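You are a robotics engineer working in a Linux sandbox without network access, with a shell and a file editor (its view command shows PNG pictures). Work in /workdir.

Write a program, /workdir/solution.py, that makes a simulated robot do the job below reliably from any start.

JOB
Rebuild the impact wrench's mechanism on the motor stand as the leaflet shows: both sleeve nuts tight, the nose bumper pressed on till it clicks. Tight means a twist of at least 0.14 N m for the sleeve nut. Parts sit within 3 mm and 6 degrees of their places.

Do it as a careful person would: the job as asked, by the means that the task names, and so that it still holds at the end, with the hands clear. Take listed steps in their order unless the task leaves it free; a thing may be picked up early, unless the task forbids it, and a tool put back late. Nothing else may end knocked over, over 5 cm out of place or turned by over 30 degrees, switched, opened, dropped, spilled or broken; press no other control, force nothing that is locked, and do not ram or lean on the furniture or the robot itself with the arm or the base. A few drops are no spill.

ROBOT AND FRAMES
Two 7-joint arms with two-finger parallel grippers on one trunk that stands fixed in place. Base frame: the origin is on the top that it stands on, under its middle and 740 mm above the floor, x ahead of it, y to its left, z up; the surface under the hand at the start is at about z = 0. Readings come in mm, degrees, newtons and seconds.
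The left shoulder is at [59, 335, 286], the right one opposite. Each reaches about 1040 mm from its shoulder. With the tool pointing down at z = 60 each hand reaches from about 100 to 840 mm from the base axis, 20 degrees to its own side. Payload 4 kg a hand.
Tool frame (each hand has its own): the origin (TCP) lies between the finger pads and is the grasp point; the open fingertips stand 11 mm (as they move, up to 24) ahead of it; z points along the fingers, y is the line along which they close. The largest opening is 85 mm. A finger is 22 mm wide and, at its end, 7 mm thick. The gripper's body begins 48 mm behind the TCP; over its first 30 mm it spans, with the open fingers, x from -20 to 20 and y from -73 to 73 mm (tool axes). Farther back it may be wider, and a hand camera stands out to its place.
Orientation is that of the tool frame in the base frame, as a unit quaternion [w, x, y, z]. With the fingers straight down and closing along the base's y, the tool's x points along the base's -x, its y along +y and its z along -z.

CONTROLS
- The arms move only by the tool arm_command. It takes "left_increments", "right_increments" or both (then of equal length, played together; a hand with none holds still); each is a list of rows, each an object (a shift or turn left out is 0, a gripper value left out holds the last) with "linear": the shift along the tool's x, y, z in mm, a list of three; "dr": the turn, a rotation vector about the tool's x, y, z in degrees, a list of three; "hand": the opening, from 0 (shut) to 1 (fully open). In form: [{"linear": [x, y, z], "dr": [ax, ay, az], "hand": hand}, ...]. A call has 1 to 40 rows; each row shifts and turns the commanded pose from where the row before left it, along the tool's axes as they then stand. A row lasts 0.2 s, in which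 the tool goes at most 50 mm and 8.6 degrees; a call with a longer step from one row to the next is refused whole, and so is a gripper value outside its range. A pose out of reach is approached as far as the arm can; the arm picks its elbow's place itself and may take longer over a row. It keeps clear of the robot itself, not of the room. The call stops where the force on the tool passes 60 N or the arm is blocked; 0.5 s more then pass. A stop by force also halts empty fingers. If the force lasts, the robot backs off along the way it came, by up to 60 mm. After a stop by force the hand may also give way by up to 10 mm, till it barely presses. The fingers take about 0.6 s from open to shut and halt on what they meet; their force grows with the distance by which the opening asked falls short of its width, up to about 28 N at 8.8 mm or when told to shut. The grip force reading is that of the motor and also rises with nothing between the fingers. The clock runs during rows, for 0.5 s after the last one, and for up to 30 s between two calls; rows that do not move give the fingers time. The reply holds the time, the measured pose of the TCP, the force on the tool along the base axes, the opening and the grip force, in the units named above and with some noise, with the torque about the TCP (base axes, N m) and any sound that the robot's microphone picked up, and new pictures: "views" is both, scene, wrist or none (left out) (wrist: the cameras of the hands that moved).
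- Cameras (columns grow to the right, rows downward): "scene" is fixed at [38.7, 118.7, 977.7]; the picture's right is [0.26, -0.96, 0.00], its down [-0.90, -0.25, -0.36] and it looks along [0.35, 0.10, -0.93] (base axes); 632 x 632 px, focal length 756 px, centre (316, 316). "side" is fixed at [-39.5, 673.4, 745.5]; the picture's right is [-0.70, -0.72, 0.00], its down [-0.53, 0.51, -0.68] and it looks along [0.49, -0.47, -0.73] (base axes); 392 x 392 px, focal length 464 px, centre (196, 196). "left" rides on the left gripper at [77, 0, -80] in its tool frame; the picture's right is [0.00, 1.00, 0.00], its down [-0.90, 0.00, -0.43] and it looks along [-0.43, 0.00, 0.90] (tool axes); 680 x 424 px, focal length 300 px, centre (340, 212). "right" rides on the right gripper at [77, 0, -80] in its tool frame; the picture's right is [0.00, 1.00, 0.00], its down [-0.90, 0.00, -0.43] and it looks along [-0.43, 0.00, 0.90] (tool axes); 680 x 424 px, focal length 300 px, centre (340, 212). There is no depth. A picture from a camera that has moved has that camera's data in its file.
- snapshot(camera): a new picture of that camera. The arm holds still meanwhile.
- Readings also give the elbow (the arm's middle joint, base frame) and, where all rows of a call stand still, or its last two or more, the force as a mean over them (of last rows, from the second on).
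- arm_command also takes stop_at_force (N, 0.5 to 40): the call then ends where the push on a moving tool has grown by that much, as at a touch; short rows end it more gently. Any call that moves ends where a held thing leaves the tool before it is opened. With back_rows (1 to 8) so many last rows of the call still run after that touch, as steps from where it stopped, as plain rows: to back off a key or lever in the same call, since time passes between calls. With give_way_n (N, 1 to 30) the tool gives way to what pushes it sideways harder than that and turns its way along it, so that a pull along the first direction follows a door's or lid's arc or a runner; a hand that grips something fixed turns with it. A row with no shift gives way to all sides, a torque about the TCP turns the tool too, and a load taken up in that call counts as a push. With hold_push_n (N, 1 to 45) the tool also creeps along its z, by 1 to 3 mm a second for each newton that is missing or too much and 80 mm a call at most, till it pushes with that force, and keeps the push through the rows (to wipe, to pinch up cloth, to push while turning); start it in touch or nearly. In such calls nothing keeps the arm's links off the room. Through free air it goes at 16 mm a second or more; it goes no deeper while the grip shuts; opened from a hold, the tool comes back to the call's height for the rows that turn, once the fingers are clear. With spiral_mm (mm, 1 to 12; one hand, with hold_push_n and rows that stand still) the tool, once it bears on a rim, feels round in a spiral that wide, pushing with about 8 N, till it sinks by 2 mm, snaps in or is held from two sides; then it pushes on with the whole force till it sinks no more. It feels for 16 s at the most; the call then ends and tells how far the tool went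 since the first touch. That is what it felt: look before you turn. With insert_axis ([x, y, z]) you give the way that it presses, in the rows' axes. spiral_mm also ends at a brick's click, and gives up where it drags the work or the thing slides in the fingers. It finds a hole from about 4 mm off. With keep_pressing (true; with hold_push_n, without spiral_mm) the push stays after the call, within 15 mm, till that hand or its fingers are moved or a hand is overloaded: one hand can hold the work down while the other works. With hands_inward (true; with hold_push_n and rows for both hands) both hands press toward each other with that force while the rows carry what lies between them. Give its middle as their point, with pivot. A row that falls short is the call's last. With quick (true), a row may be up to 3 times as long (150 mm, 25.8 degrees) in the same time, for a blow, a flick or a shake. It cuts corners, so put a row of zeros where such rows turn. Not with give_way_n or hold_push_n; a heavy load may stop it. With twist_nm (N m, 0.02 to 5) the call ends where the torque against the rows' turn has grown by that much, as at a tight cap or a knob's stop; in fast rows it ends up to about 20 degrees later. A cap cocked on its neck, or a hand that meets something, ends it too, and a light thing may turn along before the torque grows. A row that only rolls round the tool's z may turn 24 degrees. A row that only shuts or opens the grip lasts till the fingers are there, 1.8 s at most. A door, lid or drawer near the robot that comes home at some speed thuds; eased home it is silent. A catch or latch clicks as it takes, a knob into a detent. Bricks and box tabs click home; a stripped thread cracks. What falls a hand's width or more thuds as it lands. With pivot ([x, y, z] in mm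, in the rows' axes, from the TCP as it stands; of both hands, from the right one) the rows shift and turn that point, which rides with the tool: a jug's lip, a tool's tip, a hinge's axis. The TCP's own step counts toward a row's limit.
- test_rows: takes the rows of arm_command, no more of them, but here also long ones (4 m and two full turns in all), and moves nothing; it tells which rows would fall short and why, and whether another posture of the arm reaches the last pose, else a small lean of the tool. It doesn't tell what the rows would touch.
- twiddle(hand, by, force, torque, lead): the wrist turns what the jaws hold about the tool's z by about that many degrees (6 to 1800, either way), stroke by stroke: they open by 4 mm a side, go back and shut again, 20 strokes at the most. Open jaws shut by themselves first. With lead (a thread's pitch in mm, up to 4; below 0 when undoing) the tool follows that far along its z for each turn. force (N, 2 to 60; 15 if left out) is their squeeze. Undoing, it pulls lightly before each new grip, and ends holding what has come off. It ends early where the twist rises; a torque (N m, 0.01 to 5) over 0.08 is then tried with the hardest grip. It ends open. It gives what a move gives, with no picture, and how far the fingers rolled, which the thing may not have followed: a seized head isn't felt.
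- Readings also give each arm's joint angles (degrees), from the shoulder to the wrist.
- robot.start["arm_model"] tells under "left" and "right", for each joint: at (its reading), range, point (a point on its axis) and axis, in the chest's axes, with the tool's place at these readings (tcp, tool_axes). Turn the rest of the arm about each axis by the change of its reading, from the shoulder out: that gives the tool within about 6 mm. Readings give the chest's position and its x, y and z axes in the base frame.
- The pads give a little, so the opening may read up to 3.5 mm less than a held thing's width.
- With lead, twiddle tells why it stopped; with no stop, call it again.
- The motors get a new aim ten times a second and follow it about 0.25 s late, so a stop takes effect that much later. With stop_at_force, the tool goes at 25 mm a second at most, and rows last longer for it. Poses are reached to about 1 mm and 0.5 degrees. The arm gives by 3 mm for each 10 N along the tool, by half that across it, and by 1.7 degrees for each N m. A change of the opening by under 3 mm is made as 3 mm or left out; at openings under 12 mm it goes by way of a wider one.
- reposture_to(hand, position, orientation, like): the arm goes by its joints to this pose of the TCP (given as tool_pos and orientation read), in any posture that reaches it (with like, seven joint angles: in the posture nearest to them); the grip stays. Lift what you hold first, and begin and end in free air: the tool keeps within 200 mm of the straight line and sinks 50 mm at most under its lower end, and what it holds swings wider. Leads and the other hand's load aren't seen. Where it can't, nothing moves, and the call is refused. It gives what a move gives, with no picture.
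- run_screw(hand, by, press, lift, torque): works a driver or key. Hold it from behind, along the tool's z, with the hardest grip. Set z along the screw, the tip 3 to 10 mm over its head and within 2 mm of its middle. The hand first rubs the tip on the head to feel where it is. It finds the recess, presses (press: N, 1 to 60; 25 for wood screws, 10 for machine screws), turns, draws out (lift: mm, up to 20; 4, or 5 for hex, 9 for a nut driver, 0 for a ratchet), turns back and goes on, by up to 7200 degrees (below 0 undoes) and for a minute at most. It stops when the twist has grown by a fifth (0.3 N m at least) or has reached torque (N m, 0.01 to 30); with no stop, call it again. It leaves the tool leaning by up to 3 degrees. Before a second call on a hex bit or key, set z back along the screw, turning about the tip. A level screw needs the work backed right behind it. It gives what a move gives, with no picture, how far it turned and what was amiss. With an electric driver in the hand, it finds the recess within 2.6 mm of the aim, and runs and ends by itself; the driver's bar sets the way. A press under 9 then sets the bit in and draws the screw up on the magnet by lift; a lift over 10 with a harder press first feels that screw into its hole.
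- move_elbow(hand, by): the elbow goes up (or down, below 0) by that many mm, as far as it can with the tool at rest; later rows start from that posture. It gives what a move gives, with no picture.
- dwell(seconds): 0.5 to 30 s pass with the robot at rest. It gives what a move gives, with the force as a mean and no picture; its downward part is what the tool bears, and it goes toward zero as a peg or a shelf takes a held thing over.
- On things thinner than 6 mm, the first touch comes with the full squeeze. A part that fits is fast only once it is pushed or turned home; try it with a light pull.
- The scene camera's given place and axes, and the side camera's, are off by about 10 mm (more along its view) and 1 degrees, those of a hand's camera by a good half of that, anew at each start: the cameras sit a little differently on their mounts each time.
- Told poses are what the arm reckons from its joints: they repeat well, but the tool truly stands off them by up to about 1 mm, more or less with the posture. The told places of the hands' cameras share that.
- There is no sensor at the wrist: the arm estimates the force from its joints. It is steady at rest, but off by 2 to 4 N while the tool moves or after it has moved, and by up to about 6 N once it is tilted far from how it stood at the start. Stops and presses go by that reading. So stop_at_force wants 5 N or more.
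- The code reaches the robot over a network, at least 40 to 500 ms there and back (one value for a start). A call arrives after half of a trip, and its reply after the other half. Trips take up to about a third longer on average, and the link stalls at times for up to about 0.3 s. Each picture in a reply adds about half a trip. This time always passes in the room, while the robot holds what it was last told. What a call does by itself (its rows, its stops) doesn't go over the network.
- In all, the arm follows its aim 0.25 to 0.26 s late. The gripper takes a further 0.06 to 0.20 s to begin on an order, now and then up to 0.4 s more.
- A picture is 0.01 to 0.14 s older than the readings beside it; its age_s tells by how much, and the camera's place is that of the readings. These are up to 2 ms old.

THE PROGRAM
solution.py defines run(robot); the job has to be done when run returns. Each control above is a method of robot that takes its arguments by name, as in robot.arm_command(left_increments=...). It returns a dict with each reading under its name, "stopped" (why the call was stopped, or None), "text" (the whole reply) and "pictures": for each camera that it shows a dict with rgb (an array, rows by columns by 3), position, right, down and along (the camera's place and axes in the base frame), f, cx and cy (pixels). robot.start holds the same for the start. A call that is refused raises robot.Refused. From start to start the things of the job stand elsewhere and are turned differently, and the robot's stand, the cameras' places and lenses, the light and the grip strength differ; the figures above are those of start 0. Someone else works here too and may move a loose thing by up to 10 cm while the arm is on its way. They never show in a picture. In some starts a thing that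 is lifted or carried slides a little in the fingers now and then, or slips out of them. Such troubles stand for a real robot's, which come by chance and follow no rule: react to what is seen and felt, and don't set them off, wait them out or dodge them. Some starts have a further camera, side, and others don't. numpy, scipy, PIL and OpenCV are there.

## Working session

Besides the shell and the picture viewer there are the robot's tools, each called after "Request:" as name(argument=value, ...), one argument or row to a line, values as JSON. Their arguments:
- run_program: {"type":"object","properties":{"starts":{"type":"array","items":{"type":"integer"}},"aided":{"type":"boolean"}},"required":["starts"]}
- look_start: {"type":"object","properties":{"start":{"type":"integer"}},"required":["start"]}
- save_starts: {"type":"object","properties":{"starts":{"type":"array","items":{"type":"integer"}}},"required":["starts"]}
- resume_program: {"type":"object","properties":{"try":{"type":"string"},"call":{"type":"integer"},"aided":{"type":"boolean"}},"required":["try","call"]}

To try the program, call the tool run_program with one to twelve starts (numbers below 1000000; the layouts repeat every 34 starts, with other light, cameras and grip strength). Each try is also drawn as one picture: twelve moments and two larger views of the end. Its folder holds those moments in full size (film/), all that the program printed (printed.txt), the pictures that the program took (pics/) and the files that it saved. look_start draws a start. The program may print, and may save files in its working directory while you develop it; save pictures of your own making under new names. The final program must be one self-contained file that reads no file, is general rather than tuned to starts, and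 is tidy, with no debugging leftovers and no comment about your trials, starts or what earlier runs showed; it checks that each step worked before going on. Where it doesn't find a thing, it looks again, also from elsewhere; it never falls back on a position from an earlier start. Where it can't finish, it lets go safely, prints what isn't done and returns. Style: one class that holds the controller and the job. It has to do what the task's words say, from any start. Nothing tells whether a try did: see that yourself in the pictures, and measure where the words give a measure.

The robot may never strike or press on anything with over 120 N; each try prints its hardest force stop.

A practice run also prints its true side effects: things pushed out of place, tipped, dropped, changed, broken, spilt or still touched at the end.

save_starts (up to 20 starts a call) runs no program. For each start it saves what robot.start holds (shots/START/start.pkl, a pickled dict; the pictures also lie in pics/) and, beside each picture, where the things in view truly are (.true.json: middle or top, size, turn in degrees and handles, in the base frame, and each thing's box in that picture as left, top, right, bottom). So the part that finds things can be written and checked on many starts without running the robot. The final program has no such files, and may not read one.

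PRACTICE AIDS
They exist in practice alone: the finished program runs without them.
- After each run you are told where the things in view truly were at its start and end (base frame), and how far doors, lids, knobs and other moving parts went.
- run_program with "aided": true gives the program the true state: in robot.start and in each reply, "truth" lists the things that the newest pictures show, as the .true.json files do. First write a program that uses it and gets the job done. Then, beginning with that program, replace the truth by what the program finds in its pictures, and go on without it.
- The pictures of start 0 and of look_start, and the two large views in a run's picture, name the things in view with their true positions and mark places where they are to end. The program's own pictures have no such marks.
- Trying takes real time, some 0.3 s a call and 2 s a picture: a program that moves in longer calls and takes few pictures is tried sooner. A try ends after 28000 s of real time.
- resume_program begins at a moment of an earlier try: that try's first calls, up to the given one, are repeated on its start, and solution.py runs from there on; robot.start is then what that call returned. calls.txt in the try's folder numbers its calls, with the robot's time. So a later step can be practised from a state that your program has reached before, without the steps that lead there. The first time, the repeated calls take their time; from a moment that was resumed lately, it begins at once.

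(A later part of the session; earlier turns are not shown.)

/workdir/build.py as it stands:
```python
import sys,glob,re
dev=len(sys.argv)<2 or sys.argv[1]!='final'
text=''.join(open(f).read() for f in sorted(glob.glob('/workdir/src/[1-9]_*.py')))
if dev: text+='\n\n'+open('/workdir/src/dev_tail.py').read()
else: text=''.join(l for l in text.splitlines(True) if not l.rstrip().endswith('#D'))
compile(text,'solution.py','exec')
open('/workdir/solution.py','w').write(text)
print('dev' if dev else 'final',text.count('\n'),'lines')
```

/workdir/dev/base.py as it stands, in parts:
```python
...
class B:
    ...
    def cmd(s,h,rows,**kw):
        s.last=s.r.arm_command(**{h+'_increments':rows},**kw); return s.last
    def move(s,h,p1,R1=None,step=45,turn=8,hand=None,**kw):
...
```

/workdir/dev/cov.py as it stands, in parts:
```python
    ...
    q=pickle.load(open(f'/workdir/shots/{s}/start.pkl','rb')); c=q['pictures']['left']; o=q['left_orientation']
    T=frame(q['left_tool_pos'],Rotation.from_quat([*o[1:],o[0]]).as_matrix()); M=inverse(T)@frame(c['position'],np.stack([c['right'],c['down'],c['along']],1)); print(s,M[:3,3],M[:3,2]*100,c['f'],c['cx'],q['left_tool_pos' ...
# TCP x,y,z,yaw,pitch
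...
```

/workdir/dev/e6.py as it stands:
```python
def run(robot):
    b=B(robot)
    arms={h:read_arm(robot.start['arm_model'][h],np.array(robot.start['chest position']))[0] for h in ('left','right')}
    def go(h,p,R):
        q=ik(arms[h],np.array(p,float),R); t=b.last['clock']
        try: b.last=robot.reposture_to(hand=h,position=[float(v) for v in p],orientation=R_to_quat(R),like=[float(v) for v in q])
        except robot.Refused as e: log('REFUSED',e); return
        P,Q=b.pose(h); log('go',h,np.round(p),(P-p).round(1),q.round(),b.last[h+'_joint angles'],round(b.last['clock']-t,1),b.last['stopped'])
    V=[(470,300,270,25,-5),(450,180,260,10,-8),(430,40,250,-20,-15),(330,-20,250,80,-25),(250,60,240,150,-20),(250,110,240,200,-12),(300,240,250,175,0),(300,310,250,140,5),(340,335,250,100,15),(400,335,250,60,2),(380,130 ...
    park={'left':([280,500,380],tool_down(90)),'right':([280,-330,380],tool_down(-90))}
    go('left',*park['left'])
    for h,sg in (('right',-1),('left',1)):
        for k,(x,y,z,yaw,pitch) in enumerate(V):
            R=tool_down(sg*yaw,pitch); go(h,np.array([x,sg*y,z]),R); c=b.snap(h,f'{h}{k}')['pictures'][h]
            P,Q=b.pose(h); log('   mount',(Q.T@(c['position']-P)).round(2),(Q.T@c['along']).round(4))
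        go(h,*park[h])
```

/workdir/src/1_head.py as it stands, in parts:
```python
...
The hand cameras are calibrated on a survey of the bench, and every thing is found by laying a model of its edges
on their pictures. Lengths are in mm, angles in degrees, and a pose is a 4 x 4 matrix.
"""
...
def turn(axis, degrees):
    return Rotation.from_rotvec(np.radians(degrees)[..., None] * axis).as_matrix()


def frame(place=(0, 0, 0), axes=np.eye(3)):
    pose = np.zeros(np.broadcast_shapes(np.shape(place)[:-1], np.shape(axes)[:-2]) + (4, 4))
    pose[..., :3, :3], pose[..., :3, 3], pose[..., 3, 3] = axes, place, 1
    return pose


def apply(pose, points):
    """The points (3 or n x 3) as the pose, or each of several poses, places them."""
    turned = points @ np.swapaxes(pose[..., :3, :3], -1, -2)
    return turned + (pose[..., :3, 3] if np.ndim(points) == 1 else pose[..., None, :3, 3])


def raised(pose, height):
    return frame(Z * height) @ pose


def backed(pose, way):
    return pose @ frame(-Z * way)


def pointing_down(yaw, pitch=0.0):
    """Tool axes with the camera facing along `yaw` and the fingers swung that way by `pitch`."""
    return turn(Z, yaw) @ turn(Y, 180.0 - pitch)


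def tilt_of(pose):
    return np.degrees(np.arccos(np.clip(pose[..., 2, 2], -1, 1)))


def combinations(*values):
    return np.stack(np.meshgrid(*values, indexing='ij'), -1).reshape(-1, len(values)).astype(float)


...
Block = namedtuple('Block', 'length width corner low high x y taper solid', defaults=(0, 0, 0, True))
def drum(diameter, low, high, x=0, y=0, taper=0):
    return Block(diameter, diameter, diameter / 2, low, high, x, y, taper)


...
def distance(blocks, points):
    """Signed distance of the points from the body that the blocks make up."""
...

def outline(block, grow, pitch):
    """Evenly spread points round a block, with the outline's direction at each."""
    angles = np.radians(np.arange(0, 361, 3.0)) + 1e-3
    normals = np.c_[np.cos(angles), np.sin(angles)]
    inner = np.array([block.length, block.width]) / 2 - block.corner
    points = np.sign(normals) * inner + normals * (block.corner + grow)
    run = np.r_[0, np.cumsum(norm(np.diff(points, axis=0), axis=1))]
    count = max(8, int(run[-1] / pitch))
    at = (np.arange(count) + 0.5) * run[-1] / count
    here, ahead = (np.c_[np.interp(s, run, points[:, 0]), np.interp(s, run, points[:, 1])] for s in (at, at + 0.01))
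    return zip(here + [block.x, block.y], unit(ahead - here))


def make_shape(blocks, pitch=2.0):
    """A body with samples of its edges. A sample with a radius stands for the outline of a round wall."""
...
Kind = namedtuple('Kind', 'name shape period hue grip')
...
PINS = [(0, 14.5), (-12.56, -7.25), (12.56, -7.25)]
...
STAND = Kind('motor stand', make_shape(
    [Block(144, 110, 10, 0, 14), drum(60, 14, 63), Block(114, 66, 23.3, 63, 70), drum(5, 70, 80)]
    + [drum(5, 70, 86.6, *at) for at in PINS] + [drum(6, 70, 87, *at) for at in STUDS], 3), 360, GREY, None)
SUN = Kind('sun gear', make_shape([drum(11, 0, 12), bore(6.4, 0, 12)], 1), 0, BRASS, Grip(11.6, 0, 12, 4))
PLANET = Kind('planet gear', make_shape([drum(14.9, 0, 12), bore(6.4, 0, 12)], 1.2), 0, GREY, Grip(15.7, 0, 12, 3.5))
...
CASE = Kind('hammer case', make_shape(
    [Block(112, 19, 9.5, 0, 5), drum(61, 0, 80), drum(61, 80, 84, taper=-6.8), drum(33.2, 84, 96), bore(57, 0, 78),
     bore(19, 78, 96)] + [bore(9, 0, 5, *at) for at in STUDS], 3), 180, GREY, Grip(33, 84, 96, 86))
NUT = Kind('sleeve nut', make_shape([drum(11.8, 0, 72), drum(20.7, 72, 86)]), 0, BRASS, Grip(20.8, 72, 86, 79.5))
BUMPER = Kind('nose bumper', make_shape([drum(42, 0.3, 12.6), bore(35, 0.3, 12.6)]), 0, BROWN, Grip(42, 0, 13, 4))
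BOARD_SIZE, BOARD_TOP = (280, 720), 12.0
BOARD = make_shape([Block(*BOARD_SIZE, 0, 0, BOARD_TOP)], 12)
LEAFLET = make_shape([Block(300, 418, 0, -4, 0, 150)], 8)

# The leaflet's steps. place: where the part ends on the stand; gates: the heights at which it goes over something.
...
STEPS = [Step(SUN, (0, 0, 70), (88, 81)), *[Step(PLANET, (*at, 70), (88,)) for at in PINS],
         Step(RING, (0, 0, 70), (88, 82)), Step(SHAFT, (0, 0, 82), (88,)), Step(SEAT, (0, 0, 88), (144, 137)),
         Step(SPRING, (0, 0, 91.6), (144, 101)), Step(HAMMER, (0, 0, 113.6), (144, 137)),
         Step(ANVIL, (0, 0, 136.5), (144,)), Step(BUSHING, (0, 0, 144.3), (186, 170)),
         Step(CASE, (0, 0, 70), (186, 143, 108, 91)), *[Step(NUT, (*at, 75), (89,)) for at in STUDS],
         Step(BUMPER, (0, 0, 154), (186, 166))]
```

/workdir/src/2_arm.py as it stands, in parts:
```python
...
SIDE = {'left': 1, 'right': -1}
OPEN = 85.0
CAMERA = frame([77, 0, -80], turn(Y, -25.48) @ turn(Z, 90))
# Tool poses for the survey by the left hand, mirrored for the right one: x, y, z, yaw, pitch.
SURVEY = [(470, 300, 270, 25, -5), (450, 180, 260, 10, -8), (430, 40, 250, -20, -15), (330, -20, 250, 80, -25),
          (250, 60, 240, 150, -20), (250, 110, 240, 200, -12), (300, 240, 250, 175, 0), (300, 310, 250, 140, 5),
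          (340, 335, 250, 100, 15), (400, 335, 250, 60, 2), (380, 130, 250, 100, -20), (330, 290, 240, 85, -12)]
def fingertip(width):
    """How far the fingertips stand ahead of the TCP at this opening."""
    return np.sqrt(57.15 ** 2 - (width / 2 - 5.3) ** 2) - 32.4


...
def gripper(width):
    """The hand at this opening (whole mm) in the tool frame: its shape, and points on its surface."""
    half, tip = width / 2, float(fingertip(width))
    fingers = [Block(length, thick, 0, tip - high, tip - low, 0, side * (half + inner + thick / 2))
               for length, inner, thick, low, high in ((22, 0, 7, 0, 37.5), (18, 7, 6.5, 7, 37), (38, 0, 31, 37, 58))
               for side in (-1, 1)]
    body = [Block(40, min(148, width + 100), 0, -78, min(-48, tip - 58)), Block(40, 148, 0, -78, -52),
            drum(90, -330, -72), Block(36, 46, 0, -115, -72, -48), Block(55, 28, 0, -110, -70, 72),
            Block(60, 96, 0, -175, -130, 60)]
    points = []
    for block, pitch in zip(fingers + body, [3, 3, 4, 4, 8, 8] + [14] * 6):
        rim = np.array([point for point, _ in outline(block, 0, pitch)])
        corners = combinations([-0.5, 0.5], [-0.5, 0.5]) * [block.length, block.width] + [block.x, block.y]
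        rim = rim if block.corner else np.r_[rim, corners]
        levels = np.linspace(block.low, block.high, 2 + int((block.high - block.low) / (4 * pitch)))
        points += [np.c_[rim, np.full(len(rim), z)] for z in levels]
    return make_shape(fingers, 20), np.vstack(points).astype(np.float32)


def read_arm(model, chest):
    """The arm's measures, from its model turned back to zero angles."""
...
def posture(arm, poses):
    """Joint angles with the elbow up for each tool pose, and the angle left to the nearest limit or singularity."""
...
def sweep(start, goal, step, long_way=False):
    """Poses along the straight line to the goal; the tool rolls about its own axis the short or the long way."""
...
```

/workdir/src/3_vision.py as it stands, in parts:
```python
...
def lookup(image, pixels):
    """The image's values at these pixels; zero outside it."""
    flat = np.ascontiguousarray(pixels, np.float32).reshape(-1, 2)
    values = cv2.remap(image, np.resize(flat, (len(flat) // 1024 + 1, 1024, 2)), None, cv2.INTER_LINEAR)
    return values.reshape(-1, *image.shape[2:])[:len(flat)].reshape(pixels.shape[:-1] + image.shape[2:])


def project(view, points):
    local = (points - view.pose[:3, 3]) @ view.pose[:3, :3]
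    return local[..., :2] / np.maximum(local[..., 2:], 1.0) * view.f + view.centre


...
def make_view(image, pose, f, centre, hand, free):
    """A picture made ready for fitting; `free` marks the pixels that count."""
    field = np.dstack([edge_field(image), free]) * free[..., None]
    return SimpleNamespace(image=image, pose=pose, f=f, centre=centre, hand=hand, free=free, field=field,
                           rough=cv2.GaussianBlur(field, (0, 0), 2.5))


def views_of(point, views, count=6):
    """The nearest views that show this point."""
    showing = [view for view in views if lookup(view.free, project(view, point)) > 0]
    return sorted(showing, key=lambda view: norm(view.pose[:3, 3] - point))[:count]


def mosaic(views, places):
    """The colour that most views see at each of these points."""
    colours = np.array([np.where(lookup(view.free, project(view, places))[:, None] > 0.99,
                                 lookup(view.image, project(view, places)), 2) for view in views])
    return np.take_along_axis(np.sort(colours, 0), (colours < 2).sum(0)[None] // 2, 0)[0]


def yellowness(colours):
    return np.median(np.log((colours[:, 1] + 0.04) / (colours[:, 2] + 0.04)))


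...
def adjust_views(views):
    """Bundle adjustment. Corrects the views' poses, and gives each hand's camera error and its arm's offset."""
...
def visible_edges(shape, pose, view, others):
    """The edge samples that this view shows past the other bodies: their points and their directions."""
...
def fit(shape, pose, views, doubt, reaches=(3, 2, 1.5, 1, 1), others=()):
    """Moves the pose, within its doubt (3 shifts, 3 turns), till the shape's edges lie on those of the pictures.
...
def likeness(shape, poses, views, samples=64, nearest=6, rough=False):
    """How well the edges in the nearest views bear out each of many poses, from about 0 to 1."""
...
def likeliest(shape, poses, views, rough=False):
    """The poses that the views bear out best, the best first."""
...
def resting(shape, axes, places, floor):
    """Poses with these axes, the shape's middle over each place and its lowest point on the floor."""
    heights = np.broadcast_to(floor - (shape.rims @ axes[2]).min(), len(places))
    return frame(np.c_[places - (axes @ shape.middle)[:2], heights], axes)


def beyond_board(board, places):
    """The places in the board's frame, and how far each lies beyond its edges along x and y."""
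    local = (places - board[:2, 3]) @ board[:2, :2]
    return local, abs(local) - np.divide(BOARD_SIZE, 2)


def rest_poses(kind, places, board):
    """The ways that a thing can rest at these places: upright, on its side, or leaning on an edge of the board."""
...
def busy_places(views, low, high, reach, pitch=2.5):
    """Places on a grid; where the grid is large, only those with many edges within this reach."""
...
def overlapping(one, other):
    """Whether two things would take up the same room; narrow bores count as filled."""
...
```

```bash
cd /workdir; cat > src/4_job.py <<'E'


# ---------------------------------------------------------------- the job

class Mechanic:
    """Works both arms, one at a time, keeps track of the bench and carries out the leaflet's steps."""

    def __init__(self, robot):
        self.robot, self.reading = robot, robot.start
        chest = np.array(robot.start['chest position'])
        self.arms = {hand: read_arm(robot.start['arm_model'][hand], chest) for hand in SIDE}
        self.errors = {hand: (np.eye(4), np.eye(4)) for hand in SIDE}
        self.hand, self.board, self.stand = 'left', None, None
        self.held, self.grip = None, None
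        self.fixtures, self.loose, self.built = [], [], []

    # ---- readings and pictures

    def call(self, control, **arguments):
        """Gives an order, and tells why it was stopped, if it was."""
        self.reading = getattr(self.robot, control)(**arguments)
        trace(self, control, arguments)  #D
        return self.reading['stopped']

    def sensed(self, name):
        return np.array(self.reading[f'{self.hand}_{name}'])

    def width(self):
        return float(self.sensed('width'))

    def tool(self):
        axes = Rotation.from_quat(np.roll(self.sensed('orientation'), -1)).as_matrix()
        return self.errors[self.hand][1] @ frame(self.sensed('tool_pos'), axes)

    def camera(self):
        """The hand camera's pose in the tool frame."""
        return CAMERA @ self.errors[self.hand][0]

    def look(self):
        """A view from the hand's camera, with the fingers masked."""
        picture = self.robot.snapshot(camera=self.hand)['pictures'][self.hand]
        mount, offset = self.errors[self.hand]
        axes = Rotation.from_matrix(np.c_[picture['right'], picture['down'], picture['along']]).as_matrix()
        lens = SimpleNamespace(pose=self.camera(), f=picture['f'], centre=np.array([picture['cx'], picture['cy']]) - 0.5)
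        free = np.zeros(picture['rgb'].shape[:2], np.float32)
        free[3:-3, 3:-3] = 1
        for block in gripper(round(self.width()))[0].blocks:
            grown = corners(block, 8 if self.board is None else 0.6)
            cv2.fillConvexPoly(free, cv2.convexHull(np.int32(project(lens, grown))), 0)
        pose = offset @ frame(picture['position'], axes) @ mount
        log('  look', (inverse(self.tool()) @ pose @ inverse(self.camera()))[:3, 3])  #D
        return make_view(np.float32(picture['rgb']) / 255, pose, lens.f, lens.centre, self.hand, free)

    # ---- room to move

    def things(self):
        return [thing for thing in [self.stand, *self.built, *self.loose] if thing is not None]

    def bodies(self, skip=None):
        return [(thing.kind.shape, thing.pose) for thing in self.things() if thing is not skip]

    def gaps(self, points, skip=None, most=30.0):
        """How far each point is from everything. The bench, which is known best, counts as twice as far."""
        gaps = np.minimum(2 * np.minimum(points[..., 2], distance(BOARD.blocks, apply(inverse(self.board), points))), most)
        for shape, pose in self.fixtures + self.bodies(skip):
            near = norm(points - apply(pose, shape.middle), axis=-1) < shape.reach + most
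            gaps[near] = np.minimum(gaps[near], distance(shape.blocks, apply(inverse(pose), points[near])))
        return gaps

    def room(self, poses, width, skip=None):
        """The hand's clearance at each tool pose; the farther back from the fingertips, the more is kept in reserve."""
        points = gripper(round(width))[1]
        reserve = np.clip(0.08 * (10 - points[:, 2]), 0, 12)
        return (self.gaps(apply(poses, points), skip, 45) - reserve).min(-1)

    def slack(self, poses):
        return posture(self.arms[self.hand], poses)[1]

    def route(self, goal):
        """The corners of the lowest clear way to the goal (up, across, down), and which way round the wrist rolls."""
        start = self.tool()
        load = apply(self.grip, self.held.kind.shape.rims[::3]) if self.held else np.zeros((1, 3))
        for height, long_way in itertools.product(np.arange(max(start[2, 3], goal[2, 3]), 430, 20), (False, True)):
            top = [raised(pose, height - pose[2, 3]) for pose in (start, goal)]
            across = sweep(*top, 12, long_way)
            joints, slack = posture(self.arms[self.hand], np.r_[sweep(start, top[0], 20), across, sweep(top[1], goal, 20)])
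            if slack.min() > 0 and abs(np.diff(joints, axis=0)).max() < 60:
                near = norm(goal[:3, 3] - start[:3, 3]) < 15
                if near or min(self.room(across, self.width()).min(), self.gaps(apply(across, load)).min()) > 12:
                    return top, long_way
        return None, False

    # ---- moves

    def command(self, rows, **options):
        return self.call('arm_command', **{f'{self.hand}_increments': rows}, **options)

    def move(self, goal, step=30, long_way=False, **options):
        """Takes the tool straight to the goal, in rows of this length; tells why it stopped short, if it did."""
        poses = sweep(self.tool(), goal, step, long_way)
        rows = [{'linear': row[:3, 3].tolist(), 'dr': Rotation.from_matrix(row[:3, :3]).as_rotvec(degrees=True).tolist()}
                for row in inverse(np.r_[[self.tool()], poses[:-1]]) @ poses]
        for first in range(0, len(rows), 40):
            stopped = self.command(rows[first:first + 40], **options)
            if stopped:
                return stopped
        log('  err', self.tool()[:3, 3] - goal[:3, 3], Rotation.from_matrix(self.tool()[:3, :3] @ goal[:3, :3].T).as_rotvec(degrees=True))  #D
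        return None

    def glide(self, goal, step=30, long_way=False):
        """A move through free air, which nothing should stop."""
        stopped = self.move(goal, step, long_way)
        if stopped:
            raise RuntimeError(stopped)

    def settle(self, goal, within=0.4):
        for _ in range(4):
            if norm(apply(self.tool(), Z * 40) - apply(goal, Z * 40)) > within:
                self.glide(goal)

    def swing(self, goal):
        """Goes by the joints to a pose high over the bench, ending with the elbow up."""
        told = inverse(self.errors[self.hand][1]) @ goal
        stopped = self.call('reposture_to', hand=self.hand, position=told[:3, 3].tolist(),
                            orientation=np.roll(Rotation.from_matrix(told[:3, :3]).as_quat(), 1).tolist(),
                            like=posture(self.arms[self.hand], goal[None])[0][0].tolist())
        if stopped:
            raise RuntimeError(stopped)

    def travel(self, goal):
        """Takes the tool over whatever is in the way to the goal."""
        top, long_way = self.route(goal)
        log('travel', goal[:3, 3], None if top is None else round(top[0][2, 3]), long_way)  #D
        if top is None:
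            self.rise(330)
            self.swing(raised(goal, max(0, 330 - goal[2, 3])))
        else:
            self.rise(top[0][2, 3])
            self.glide(top[1], 35, long_way)
            if abs(self.sensed('joint angles')[2]) > 15:
                self.call('move_elbow', hand=self.hand, by=100)
        if norm(self.tool()[:3, 3] - goal[:3, 3]) > 3:
            self.glide(goal, 20)

    def rise(self, height):
        if height > self.tool()[2, 3] + 1:
            self.glide(raised(self.tool(), height - self.tool()[2, 3]))

    def set_fingers(self, width):
        self.command([{'hand': float(np.clip(width / OPEN, 0, 1))}])

    def park(self):
        """Takes the hand up and to its own side, clear of the bench and of the other hand's work."""
        sign = SIDE[self.hand]
        aside = 410 + 90 * sign if self.stand is None else np.clip(420 + sign * self.stand.pose[1, 3], 330, 520)
        goal = frame([280, sign * aside, 380], pointing_down(90 * sign))
        if norm(self.tool()[:3, 3] - goal[:3, 3]) > 10:
            self.rise(300)
            self.swing(goal)

    def use(self, hand):
        if hand != self.hand:
            self.park()
            self.hand = hand

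    # ---- finding things

    def survey(self, shift=(0, 0, 0)):
        """Views of the whole bench by both hands."""
        views = []
        for hand in ('right', 'left'):
            self.use(hand)
            self.rise(240)
            for x, y, z, yaw, pitch in SURVEY:
                self.swing(frame((np.array([x, y, z]) + shift) * [1, SIDE[hand], 1], pointing_down(SIDE[hand] * yaw, pitch)))
                views.append(self.look())
        return views

    def map_bench(self):
        """Calibrates the cameras, and finds the board, what stands round it, the stand and the parts."""
        views = self.survey()
        self.errors = adjust_views(views)
        places = combinations(np.arange(250, 450, 2.5), np.arange(-280, 280, 2.5))
        poses = resting(BOARD, np.eye(3), places, 0)
        self.board, share = fit(BOARD, poses[likeness(BOARD, poses, views[::2], 32, 12).argmax()], views, [3, 3, 0.01, 0.01, 0.01, 1])
        log('board', self.board[:3, 3], round(share, 2))  #D
        self.fixtures = fixtures(self.board, views)
        self.locate(views, self.board[:2, 3], 480)
        keep_views('survey', views)  #D
        if self.missing():
            self.search_bench()

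    def missing(self):
        """The kinds of the things whose places aren't known, once for each thing."""
        wanted = [STAND] + [step.kind for step in STEPS]
        for thing in self.things() + [self.held] * bool(self.held):
            del wanted[[kind is thing.kind for kind in wanted].index(True)]
        return wanted

    def weigh(self, kind, pose, views, reaches=(2, 1.5, 1)):
        """A thing fitted to the views near this pose, with the merit of the fit."""
        shape = kind.shape
        near = views_of(apply(pose, shape.middle), views)
        if not near:
            return SimpleNamespace(kind=kind, pose=pose, views=[], merit=0)
        doubt = [3, 3, 0.2, 0.05, 0.05, 8] if tilt_of(pose) < 2 else [3, 3, 1.5, 6, 6, 8]
        pose, share = fit(shape, pose, near, doubt, reaches)
        hue = np.median([yellowness(lookup(view.image, project(view, apply(pose, shape.core)))) - self.hues[view.hand] for view in near])
        merit = likeness(shape, pose[None], near)[0] + share - min(max(kind.hue[0] - hue, hue - kind.hue[1], 0), 0.25)
        return SimpleNamespace(kind=kind, pose=pose, views=near, merit=merit)

    def candidates(self, kind, views, centre, radius, count=12):
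        """The likeliest things of this kind round a place."""
        shape, large = kind.shape, kind.shape.reach > 50
        low, high = np.maximum(centre - radius, [60, -700]), np.minimum(centre + radius, [590, 700])
        if kind is STAND or kind is CASE or kind is NUT:
            places = combinations(*(np.arange(a, b, 5 if large else 2.5) for a, b in zip(low, high)))
            places = places[beyond_board(self.board, places)[1].max(1) < (30 if radius > 300 else 200)]
        else:
            places = busy_places(views, low, high, min(shape.reach, 40))
        poses = likeliest(shape, rest_poses(kind, places, self.board), views, large)
        found = []
        while len(poses) and len(found) < count:
            found.append(self.weigh(kind, poses[0], views, (4, 3, 2, 1.5, 1) if large else (2, 1.5, 1)))
            middles = apply(poses, shape.middle)
            poses = poses[(norm(middles - middles[0], axis=1) > max(5, 0.3 * shape.reach)) | (abs(poses[:, :3, 2] @ poses[0, :3, 2]) < 0.9)]
        return found

    def locate(self, views, centre, radius):
        """Looks for the missing things in these views, round a place."""
        if not hasattr(self, 'hues'):
            places = apply(self.board, combinations(range(-130, 131, 10), range(-350, 351, 10), [BOARD_TOP]))
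            self.hues = {hand: yellowness(mosaic([view for view in views if view.hand == hand], places)) for hand in SIDE}
        kinds = {kind.name: kind for kind in self.missing()}.values()
        found = [thing for kind in kinds for thing in self.candidates(kind, views, centre, radius)]
        for thing in sorted(found, key=lambda thing: -thing.merit):
            wanted = any(kind is thing.kind for kind in self.missing())
            if wanted and thing.merit > 0.45 and not any(overlapping(thing, other) for other in self.things()):
                if thing.kind is STAND:
                    turned = self.weigh(STAND, thing.pose @ frame(axes=turn(Z, 180)), views)
                    pins = [fit(PIN_HEADS, stand.pose, views_of(stand.pose[:3, 3], views, 10), [0.3] * 6, (1.5, 1))[1] for stand in (thing, turned)]
                    log('pins', np.array(pins))  #D
                    self.stand = (thing, turned)[np.argmax(pins)]
                else:
                    self.loose.append(thing)
                log('found', thing.kind.name, apply(thing.pose, thing.kind.shape.middle).round(1), round(tilt_of(thing.pose)), round(thing.merit, 2))  #D

    def search_round(self, place):
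        """Looks for the missing things from several sides of a place."""
        views = []
        for yaw in SIDE[self.hand] * np.array([0, 90, 180, 270]):
            poses = np.array([frame([*place, 0], pointing_down(yaw + more, pitch)) @ frame(-CAMERA[:3, 3] - CAMERA[:3, 2] * span)
                              for span, pitch, more in itertools.product((260, 320), (0, 20, -15, 35), (0, -30, 30))])
            poses = poses[(self.slack(poses) > 5) & (self.room(poses, self.width()) > 30)]
            if len(poses):
                self.travel(poses[0])
                views.append(self.look())
        keep_views('round', views)  #D
        if views:
            self.locate(views, place, 150)

    def search_bench(self):
        """Surveys the bench anew, from other places than before, and finds every loose thing again."""
        for shift in ((25, 30, -15), (-10, -25, 10)):
            self.loose = []
            views = self.survey(shift)
            keep_views('again', views)  #D
            self.locate(views, self.board[:2, 3], 620)
            if not self.missing():
                return
        raise RuntimeError('not found: ' + ', '.join(kind.name for kind in self.missing()))

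    # ---- picking up

    def grips(self, thing, square):
        """Ways to hold the thing, as tool poses in its frame; square ones come straight down along its axis."""
        grip = thing.kind.grip
        if square:
            rows = combinations(range(0, 360, 10), [0], [8 * (thing.kind is SUN)], [grip.tip], [0])
        else:
            middle = (grip.low + grip.high) / 2
            rows = combinations(range(0, 360, 15), [0, -12, 12, -24, 24, -34, 34, -44, 44, -54, 54, 64], [0, -6, 6],
                                [middle, (middle + grip.high) / 2 - 1], [3, 6])
        yaw, pitch, aside, height, inset = rows.T
        reach = np.c_[aside, 0 * aside, fingertip(grip.width) - inset]
        return frame(height[:, None] * Z, pointing_down(yaw, pitch)) @ frame(-reach), rows

    def placings(self, step, grip):
        """Poses of the part on the stand, turned in each way that fits, and how good each is with this grip."""
        yaws = np.arange(0, 360, step.kind.period or 5)
        poses = frame(step.place, turn(Z, yaws))
        tools = self.stand.pose @ poses @ grip
        width = step.kind.grip.width
        room = np.minimum(self.room(tools, width), self.room(tools, width + 7))
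        slack = np.minimum(self.slack(tools), self.slack(raised(tools, step.gates[0] + 40 - step.place[2])))
        return poses, np.where(slack > 3, np.minimum(room, 12) + 0.01 * np.minimum(slack, 40), -99)

    def staging(self, thing, grip):
        """A tool pose that stands the thing, held like this, on a free spot; None if there is none."""
        shape = thing.kind.shape
        spread = norm(shape.rims[:, :2], axis=1).max()
        places = combinations(range(200, 520, 20), range(-600, 600, 20))
        beyond = beyond_board(self.board, places)[1].max(1)
        free = self.gaps(np.c_[places, np.full(len(places), 60)], thing, 90) > 45
        free &= self.gaps(np.c_[places, np.full(len(places), 20)], thing, 90) > min(spread + 25, 15)
        places = places[free & (beyond < -spread - 10)]
        return None

    def plan_pick(self, thing, step):
        """The best way to take the thing: the tool pose in its frame, the opening, and whether it can go straight on."""
        width = thing.kind.grip.width
        for square in (True, False)[int(tilt_of(thing.pose) > 2):]:
            grips, rows = self.grips(thing, square)
            own = distance(thing.kind.shape.blocks, apply(grips, gripper(round(width + 4))[1])).min(1)
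            tools = thing.pose @ grips
            slack = np.minimum.reduce([self.slack(backed(tools, way)) for way in (0, STANDOFF)] + [self.slack(raised(tools, 50))])
            keep = (own > 0.7) & (slack > 3) & (tools[:, 2, 2] < -0.5)
            grips, rows, tools, slack = grips[keep], rows[keep], tools[keep], slack[keep]
            for opening in (width + 12, width + 7):
                room = np.minimum.reduce([self.room(tools, width, thing)] + [self.room(backed(tools, way), opening, thing) for way in (0, 15, STANDOFF)])
                merit = np.minimum(room, 8) + 0.05 * np.minimum(slack, 40) - 0.03 * abs(rows[:, 1]) - 0.15 * abs(rows[:, 2])
                if square and thing.kind.period:
                    merit += [self.placings(step, grip)[1].max() for grip in grips]
                for k in np.argsort(-merit)[:20]:
                    if room[k] > 2.5 and merit[k] > 0:
                        log('plan', thing.kind.name, self.hand, rows[k], round(room[k], 1), round(slack[k]), round(merit[k], 1))  #D
                        return grips[k], opening, square
        return None

    def sight(self, thing):
        """Looks at a loose thing from close by, and corrects its pose; tells whether it is still there."""
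        view = self.look()
        shape = thing.kind.shape
        shifts = combinations(np.arange(-4, 4.1, 1), np.arange(-4, 4.1, 1), [0])
        poses = frame(shifts) @ thing.pose
        pose = poses[likeness(shape, poses, [view]).argmax()]
        seen = self.weigh(thing.kind, pose, [view] + thing.views[:3] * bool(tilt_of(pose) > 2), (3, 2, 1.5, 1, 1))
        log('sight', thing.kind.name, seen.pose[:3, 3] - thing.pose[:3, 3], round(seen.merit, 2))  #D
        show('sight', view, [(shape, seen.pose)])  #D
        if seen.merit > 0.45:
            thing.pose = seen.pose
        return seen.merit > 0.45

    def pick(self, thing, grip, opening):
        """Takes the thing up with this grip."""
        kind = thing.kind
        self.set_fingers(opening)
        self.travel(backed(thing.pose @ grip, STANDOFF))
        if not self.sight(thing):
            self.loose.remove(thing)
            self.search_round(thing.pose[:2, 3])
            raise RuntimeError('it has been moved')
        goal = thing.pose @ grip
        self.glide(backed(goal, 22), 15)
        if self.move(goal, 3, stop_at_force=7):
            self.glide(backed(self.tool(), 30))
            raise RuntimeError('the fingers met something on their way down')
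        self.settle(goal, 0.6)
        self.set_fingers(kind.grip.width - 3 if kind is BUMPER else 0)
        if abs(self.width() - kind.grip.width + 1) > 3.5:
            raise RuntimeError('the fingers closed on something else')
        self.grip = inverse(self.tool()) @ thing.pose
        self.grip[1, 3] -= apply(self.grip, Z * kind.grip.tip)[1]
        self.loose.remove(thing)
        self.held = thing
        self.inspect(self.look())
        self.glide(raised(self.tool(), 45 if kind is NUT else 20), 8)

    def inspect(self, view):
        """Measures how the held thing sits between the fingers."""
        shape = self.held.kind.shape
        own = SimpleNamespace(**{**vars(view), 'pose': self.camera()})
        loose, share2 = fit(shape, self.grip, [own], [2, 0.5, 2, 1, 4, 4], (4, 3, 2, 1.5, 1, 1))  #D
        grip, share = fit(shape, self.grip, [own], [1.5, 0.5, 0.05, 0.1, 0.1, 3], (3, 2, 1.5, 1, 1))
        log('in hand', grip[:3, 3], grip[:3, 3] - self.grip[:3, 3], round(share, 2), 'loose', loose[:3, 3] - self.grip[:3, 3], Rotation.from_matrix(loose[:3, :3] @ self.grip[:3, :3].T).as_rotvec(degrees=True), round(share2, 2))  #D
        show('hand', own, [(shape, grip)])  #D
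        self.grip = grip

    # ---- putting on

    def check_stand(self, view):
        """Corrects the stand's pose, and with it those of the parts on it, by a close view."""
        others = self.bodies(self.stand) + [(self.held.kind.shape, self.tool() @ self.grip) for _ in range(bool(self.held))]
        pose, share = fit(STAND.shape, self.stand.pose, [view], [2, 2, 0.05, 0.05, 0.05, 2], (4, 3, 2, 1.5, 1, 1), others)
        log('stand', pose[:3, 3], pose[:3, 3] - self.stand.pose[:3, 3], round(np.degrees(np.arctan2(pose[1, 0], pose[0, 0])), 2), round(share, 2))  #D
        show('stand', view, [(STAND.shape, pose)], others)  #D
        for thing in self.built:
            thing.pose = pose @ inverse(self.stand.pose) @ thing.pose
        self.stand.pose = pose

    def insert(self, step):
        """Brings the held part over its place and lowers it till it sits."""
        poses, merits = self.placings(step, inverse(self.grip))
        place = poses[merits.argmax()]
        log('placing', round(np.degrees(np.arctan2(place[1, 0], place[0, 0]))), round(merits.max(), 1))  #D

        def goal(height):
            return raised(self.stand.pose @ place, height - step.place[2]) @ inverse(self.grip)

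        self.travel(goal(step.gates[0] + 30))
        self.glide(goal(step.gates[0] + 8), 10)
        view = self.look()
        self.inspect(view)
        self.check_stand(view)
        for gate in step.gates:
            if self.height() > gate + 6:
                if self.move(goal(gate + 5), 4, stop_at_force=7):
                    break
            self.settle(goal(gate + 2.5), 0.5)
            if self.move(goal(max(gate - 4, step.place[2] - 1)), 1.5, stop_at_force=6):
                break
        else:
            if self.height() > step.place[2] + 6:
                self.move(goal(step.place[2] + 4), 4, stop_at_force=7)
            self.move(goal(step.place[2] - 3), 1.5, stop_at_force=6)
        log('down at', round(self.height() - step.place[2], 1))  #D
        if self.height() > step.place[2] + 2.5 and step.kind is not NUT and step.kind is not BUMPER:
            show('stuck', self.look(), [])  #D
            self.command([{}] * 3, hold_push_n=8, spiral_mm=3)
            log('spiral', round(self.height() - step.place[2], 1), self.reading['text'][:300])  #D
        return self.stand.pose @ place

    def height(self):
        """How high the held part's base is over the stand's."""
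        return (inverse(self.stand.pose) @ self.tool() @ self.grip)[2, 3]

    def tighten(self):
        for _ in range(6):
            self.call('twiddle', hand=self.hand, by=1800, torque=0.2, lead=1.0)
            log('twiddle', round(self.height(), 1), self.reading['text'][:400])  #D
            if self.reading['stopped']:
                break

    def carry_out(self, step):
        thing = min((thing for thing in self.loose if thing.kind is step.kind), key=lambda thing: tilt_of(thing.pose))
        log('\n=====', step.kind.name)  #D
        self.use('left' if thing.pose[1, 3] > self.stand.pose[1, 3] else 'right')
        grip, opening, square = self.plan_pick(thing, step)
        self.pick(thing, grip, opening)
        thing.pose = self.insert(step)
        if step.kind is NUT:
            self.tighten()
        self.set_fingers(step.kind.grip.width + 7)
        self.held = None
        self.built.append(thing)
        self.glide(raised(self.tool(), 45), 10)
        view = self.look()
        pose, share = fit(step.kind.shape, thing.pose, [view], [1, 1, 1, 1, 1, 3], others=self.bodies(thing))
        log('sits', pose[:3, 3] - thing.pose[:3, 3], round(share, 2))  #D
        show('sits', view, [(step.kind.shape, pose)], self.bodies(thing))  #D

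    def run(self):
        self.map_bench()
        for step in STEPS:
            self.carry_out(step)
        self.park()


def run(robot):
    Mechanic(robot).run()
E
cat > src/dev_tail.py <<'E'
import pickle, time, traceback
np.set_printoptions(suppress=True, linewidth=200, precision=2)
LOG = open('log.txt', 'w')
COUNT = [0]


def log(*a):
    print(*a, file=LOG, flush=True)


def trace(job, control, a):
    r, h = job.reading, job.hand
    rows = a.get(h + '_increments', [])
    opts = {k: v for k, v in a.items() if k not in (h + '_increments', 'hand', 'position', 'orientation', 'like')}
    log('   >', r['clock'], h[0], control[:7], len(rows), opts or '', r[h + '_tool_pos'], 'F', r[h + '_ft_force'], 'Tz', r[h + '_wrist_torque'][2], 'w', r[h + '_width'], r[h + '_gripper_force'],
        'j', [round(v) for v in r[h + '_joint angles']], r['stopped'] or '', {k: v for k, v in r.items() if 'sound' in k} or '')


def slim(view):
    return dict(rgb=np.uint8(view.image * 255 + .5), pose=view.pose, f=view.f, centre=view.centre, hand=view.hand, free=view.free.astype(bool))


def keep_views(name, views):
    COUNT[0] += 1
    pickle.dump([slim(v) for v in views], open(f'{COUNT[0]:03d}_{name}.pk', 'wb'))


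def show(name, view, bodies, others=()):
    COUNT[0] += 1
    name = f'{COUNT[0]:03d}_{name}'
    log('  pic', name)
    edges = [project(view, apply(pose, visible_edges(shape, pose, view, others)[0])) for shape, pose in bodies]
    pickle.dump(dict(view=slim(view), edges=edges, poses=[p for _, p in bodies], others=[(s.blocks and [tuple(b) for b in s.blocks], p) for s, p in others]), open(name + '.pk', 'wb'))


_run = run


def run(robot):
    try:
        _run(robot)
    except Exception:
        log(traceback.format_exc())
        print(traceback.format_exc()[-600:])
E
python3 - <<'E'
import re
p='/workdir/src/1_head.py'; s=open(p).read()
s=s.replace('''    return turn(Z, yaw) @ turn(Y, 180.0 - pitch)''','''    return turn(Z, yaw) @ turn(Y, 180.0 - pitch)''')
s=s.replace('''def outline(block''','''def corners(block, grow=0.0):
    size = np.array([block.length, block.width, block.high - block.low]) + 2 * grow
    return combinations(*[(-0.5, 0.5)] * 3) * size + [block.x, block.y, (block.low + block.high) / 2]


def outline(block''')
s=s.replace('''SUN = Kind(''','''PIN_HEADS = make_shape([drum(5, 70, 86.6, *at) for at in PINS], 1.5)
SUN = Kind(''',1)
s=s.replace('''LEAFLET = make_shape([Block(300, 418, 0, -4, 0, 150)], 8)
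''','''LEAFLET = make_shape([Block(300, 418, 0, -4, 0, 150)], 8)
''')
open(p,'w').write(s)
p='/workdir/src/2_arm.py'; s=open(p).read()
s=s.replace("OPEN = 85.0\n","OPEN, STANDOFF = 85.0, 60.0\n")
s=s.replace('''        corners = combinations([-0.5, 0.5], [-0.5, 0.5]) * [block.length, block.width] + [block.x, block.y]
        rim = rim if block.corner else np.r_[rim, corners]
''','''        rim = rim if block.corner else np.r_[rim, corners(block)[::2, :2]]
''')
open(p,'w').write(s)
p='/workdir/src/3_vision.py'; s=open(p).read()
s+='''

def fixtures(board, views):
    """The shapes and poses of what stands round the board: the robot's own body, the leaflet and the cloth."""
    trunk = make_shape([drum(96, 0, 330, 60, 330), drum(96, 0, 330, 60, -330), Block(130, 120, 30, 0, 330)], 30)
    poses = frame(board[:3, 3] + combinations(np.arange(150, 180, 2), np.arange(-130, 130, 2), [0]), turn(Y, -60))
    leaflet = poses[likeness(LEAFLET, poses, views, 64, 12).argmax()]
    log('leaflet', leaflet[:3, 3] - board[:3, 3])  #D
    return [(trunk, np.eye(4)), (LEAFLET, leaflet)]
'''
open(p,'w').write(s)
E
python3 build.py; cat dev/fg.py | head -40
```

```text
dev 1096 lines
from cal import *
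from dims import *
MOUNT=frame([77,0,-80],turn(Y,-25.48)@np.array([[0,-1,0],[1,0,0],[0,0,1.]]))
PAD=frame([0,0,0],np.array([Z,X,Y]).T)
def fn(tip=10.9,w=42.65,t=7,b=22,c=4,L=37.5): return [Block(L,b,c,w,w+t,tip-L/2),Block(L,b,c,-w-t,-w,tip-L/2)]
G=[]
for d in DIRS:
    V,m,S=survey(d)
    for h in('right','left'):
        v=[v for v in V if v.hand==h]; free=np.zeros((424,680),np.float32); free[3:-3,3:-3]=1
        G.append((PAD,[SimpleNamespace(image=np.median([u.image for u in v],0).astype(np.float32),pose=MOUNT@m[h][0],f=300.4,centre=v[0].centre,free=free)]))
par={"t": 6.7, "b": 21.85, "c": 4.6, "L": 37.5}
s=make_shape(fn(**par),1.5); ims=[]
for p,V in G:
    q,sc=fit(s,p,V,[3,3,3,.05,.05,.05],reaches=(4,3,2,1.5,1,1)); print(q[2,3].round(1),end=" ")
    ims.append(overlay(s,q,V[0],1000,gamma=.5)[270:730])
save([ims[0],ims[6],ims[16]],1)
```

Request:
run_program(
  starts=[9],
)

```text
start 9: the program ran to its end; ended at 188 s after 96 calls; force stops 0; side effects: impact planet2 is still touched; picture: runs/011_start9/film.png
truly, at the start (base frame, mm): motor stand middle [381.0, -36.0, 57.0], turned -90.0 degrees; sun gear middle [213.0, 126.0, 6.0], turned 112.0 degrees; planet gear middle [375.0, 243.0, 18.0], turned 112.0 degrees; planet gear middle [327.0, 304.0, 18.0], turned 127.0 degrees; planet gear middle [255.0, 236.0, 18.0], turned -123.0 degrees; ring gear middle [350.0, 83.0, 18.0], turned 96.0 degrees; cam shaft middle [330.0, 192.0, 43.0], turned -122.0 degrees; spring seat middle [161.0, 152.0, 7.0], turned 85.0 degrees; hammer spring middle [484.0, -105.0, 23.0], turned 36.0 degrees; impact hammer middle [464.0, 141.0, 26.0], turned -42.0 degrees; square drive anvil middle [355.0, -366.0, 37.0], turned 24.0 degrees; bronze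 bushing middle [303.0, -389.0, 18.0], turned 66.0 degrees; hammer case middle [446.0, -226.0, 60.0], turned -90.0 degrees; sleeve nut middle [358.0, -176.0, 55.0], turned -90.0 degrees; sleeve nut middle [358.0, -246.0, 55.0], turned -90.0 degrees; nose bumper middle [123.0, -108.0, 7.0], turned 117.0 degrees
truly, at the end (base frame, mm): motor stand middle [381.0, -36.0, 57.0], turned -90.0 degrees; planet gear middle [375.0, 243.0, 18.0], turned 112.0 degrees; planet gear middle [327.0, 304.0, 18.0], turned 127.0 degrees; planet gear middle [255.0, 237.0, 18.0], turned -123.0 degrees; ring gear middle [350.0, 83.0, 18.0], turned 96.0 degrees; cam shaft middle [330.0, 192.0, 43.0], turned -122.0 degrees; spring seat middle [161.0, 152.0, 7.0], turned 85.0 degrees; hammer spring middle [484.0, -105.0, 23.0], turned 36.0 degrees; impact hammer middle [464.0, 141.0, 26.0], turned -42.0 degrees; square drive anvil middle [355.0, -366.0, 37.0], turned 24.0 degrees; bronze bushing middle [303.0, -389.0, 18.0], turned 66.0 degrees; hammer case middle [446.0, -226.0, 60.0], turned -90.0 degrees; sleeve nut middle [358.0, -176.0, 55.0], turned -90.0 degrees; sleeve nut middle [358.0, -246.0, 55.0], turned -90.0 degrees; nose bumper middle [123.0, -108.0, 7.0], turned 117.0 degrees; impact wrench parts board middle [366.0, -36.0, 13.0], turned -90.0 degrees
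 (most recent call last):
  File "solution.py", line 1093, in run
    _run(robot)
    ~~~~^^^^^^^
  File "solution.py", line 1050, in run
    Mechanic(robot).run()
    ~~~~~~~~~~~~~~~~~~~^^
  File "solution.py", line 1045, in run
    self.carry_out(step)
    ~~~~~~~~~~~~~~^^^^^^
  File "solution.py", line 1029, in carry_out
    self.pick(thing, grip, opening)
    ~~~~~~~~~^^^^^^^^^^^^^^^^^^^^^^
  File "solution.py", line 954, in pick
    self.loose.remove(thing)
    ~~~~~~~~~~~~~~~~~^^^^^^^
ValueError: The truth value of an array with more than one element is ambiguous. Use a.any() or a.all()
```

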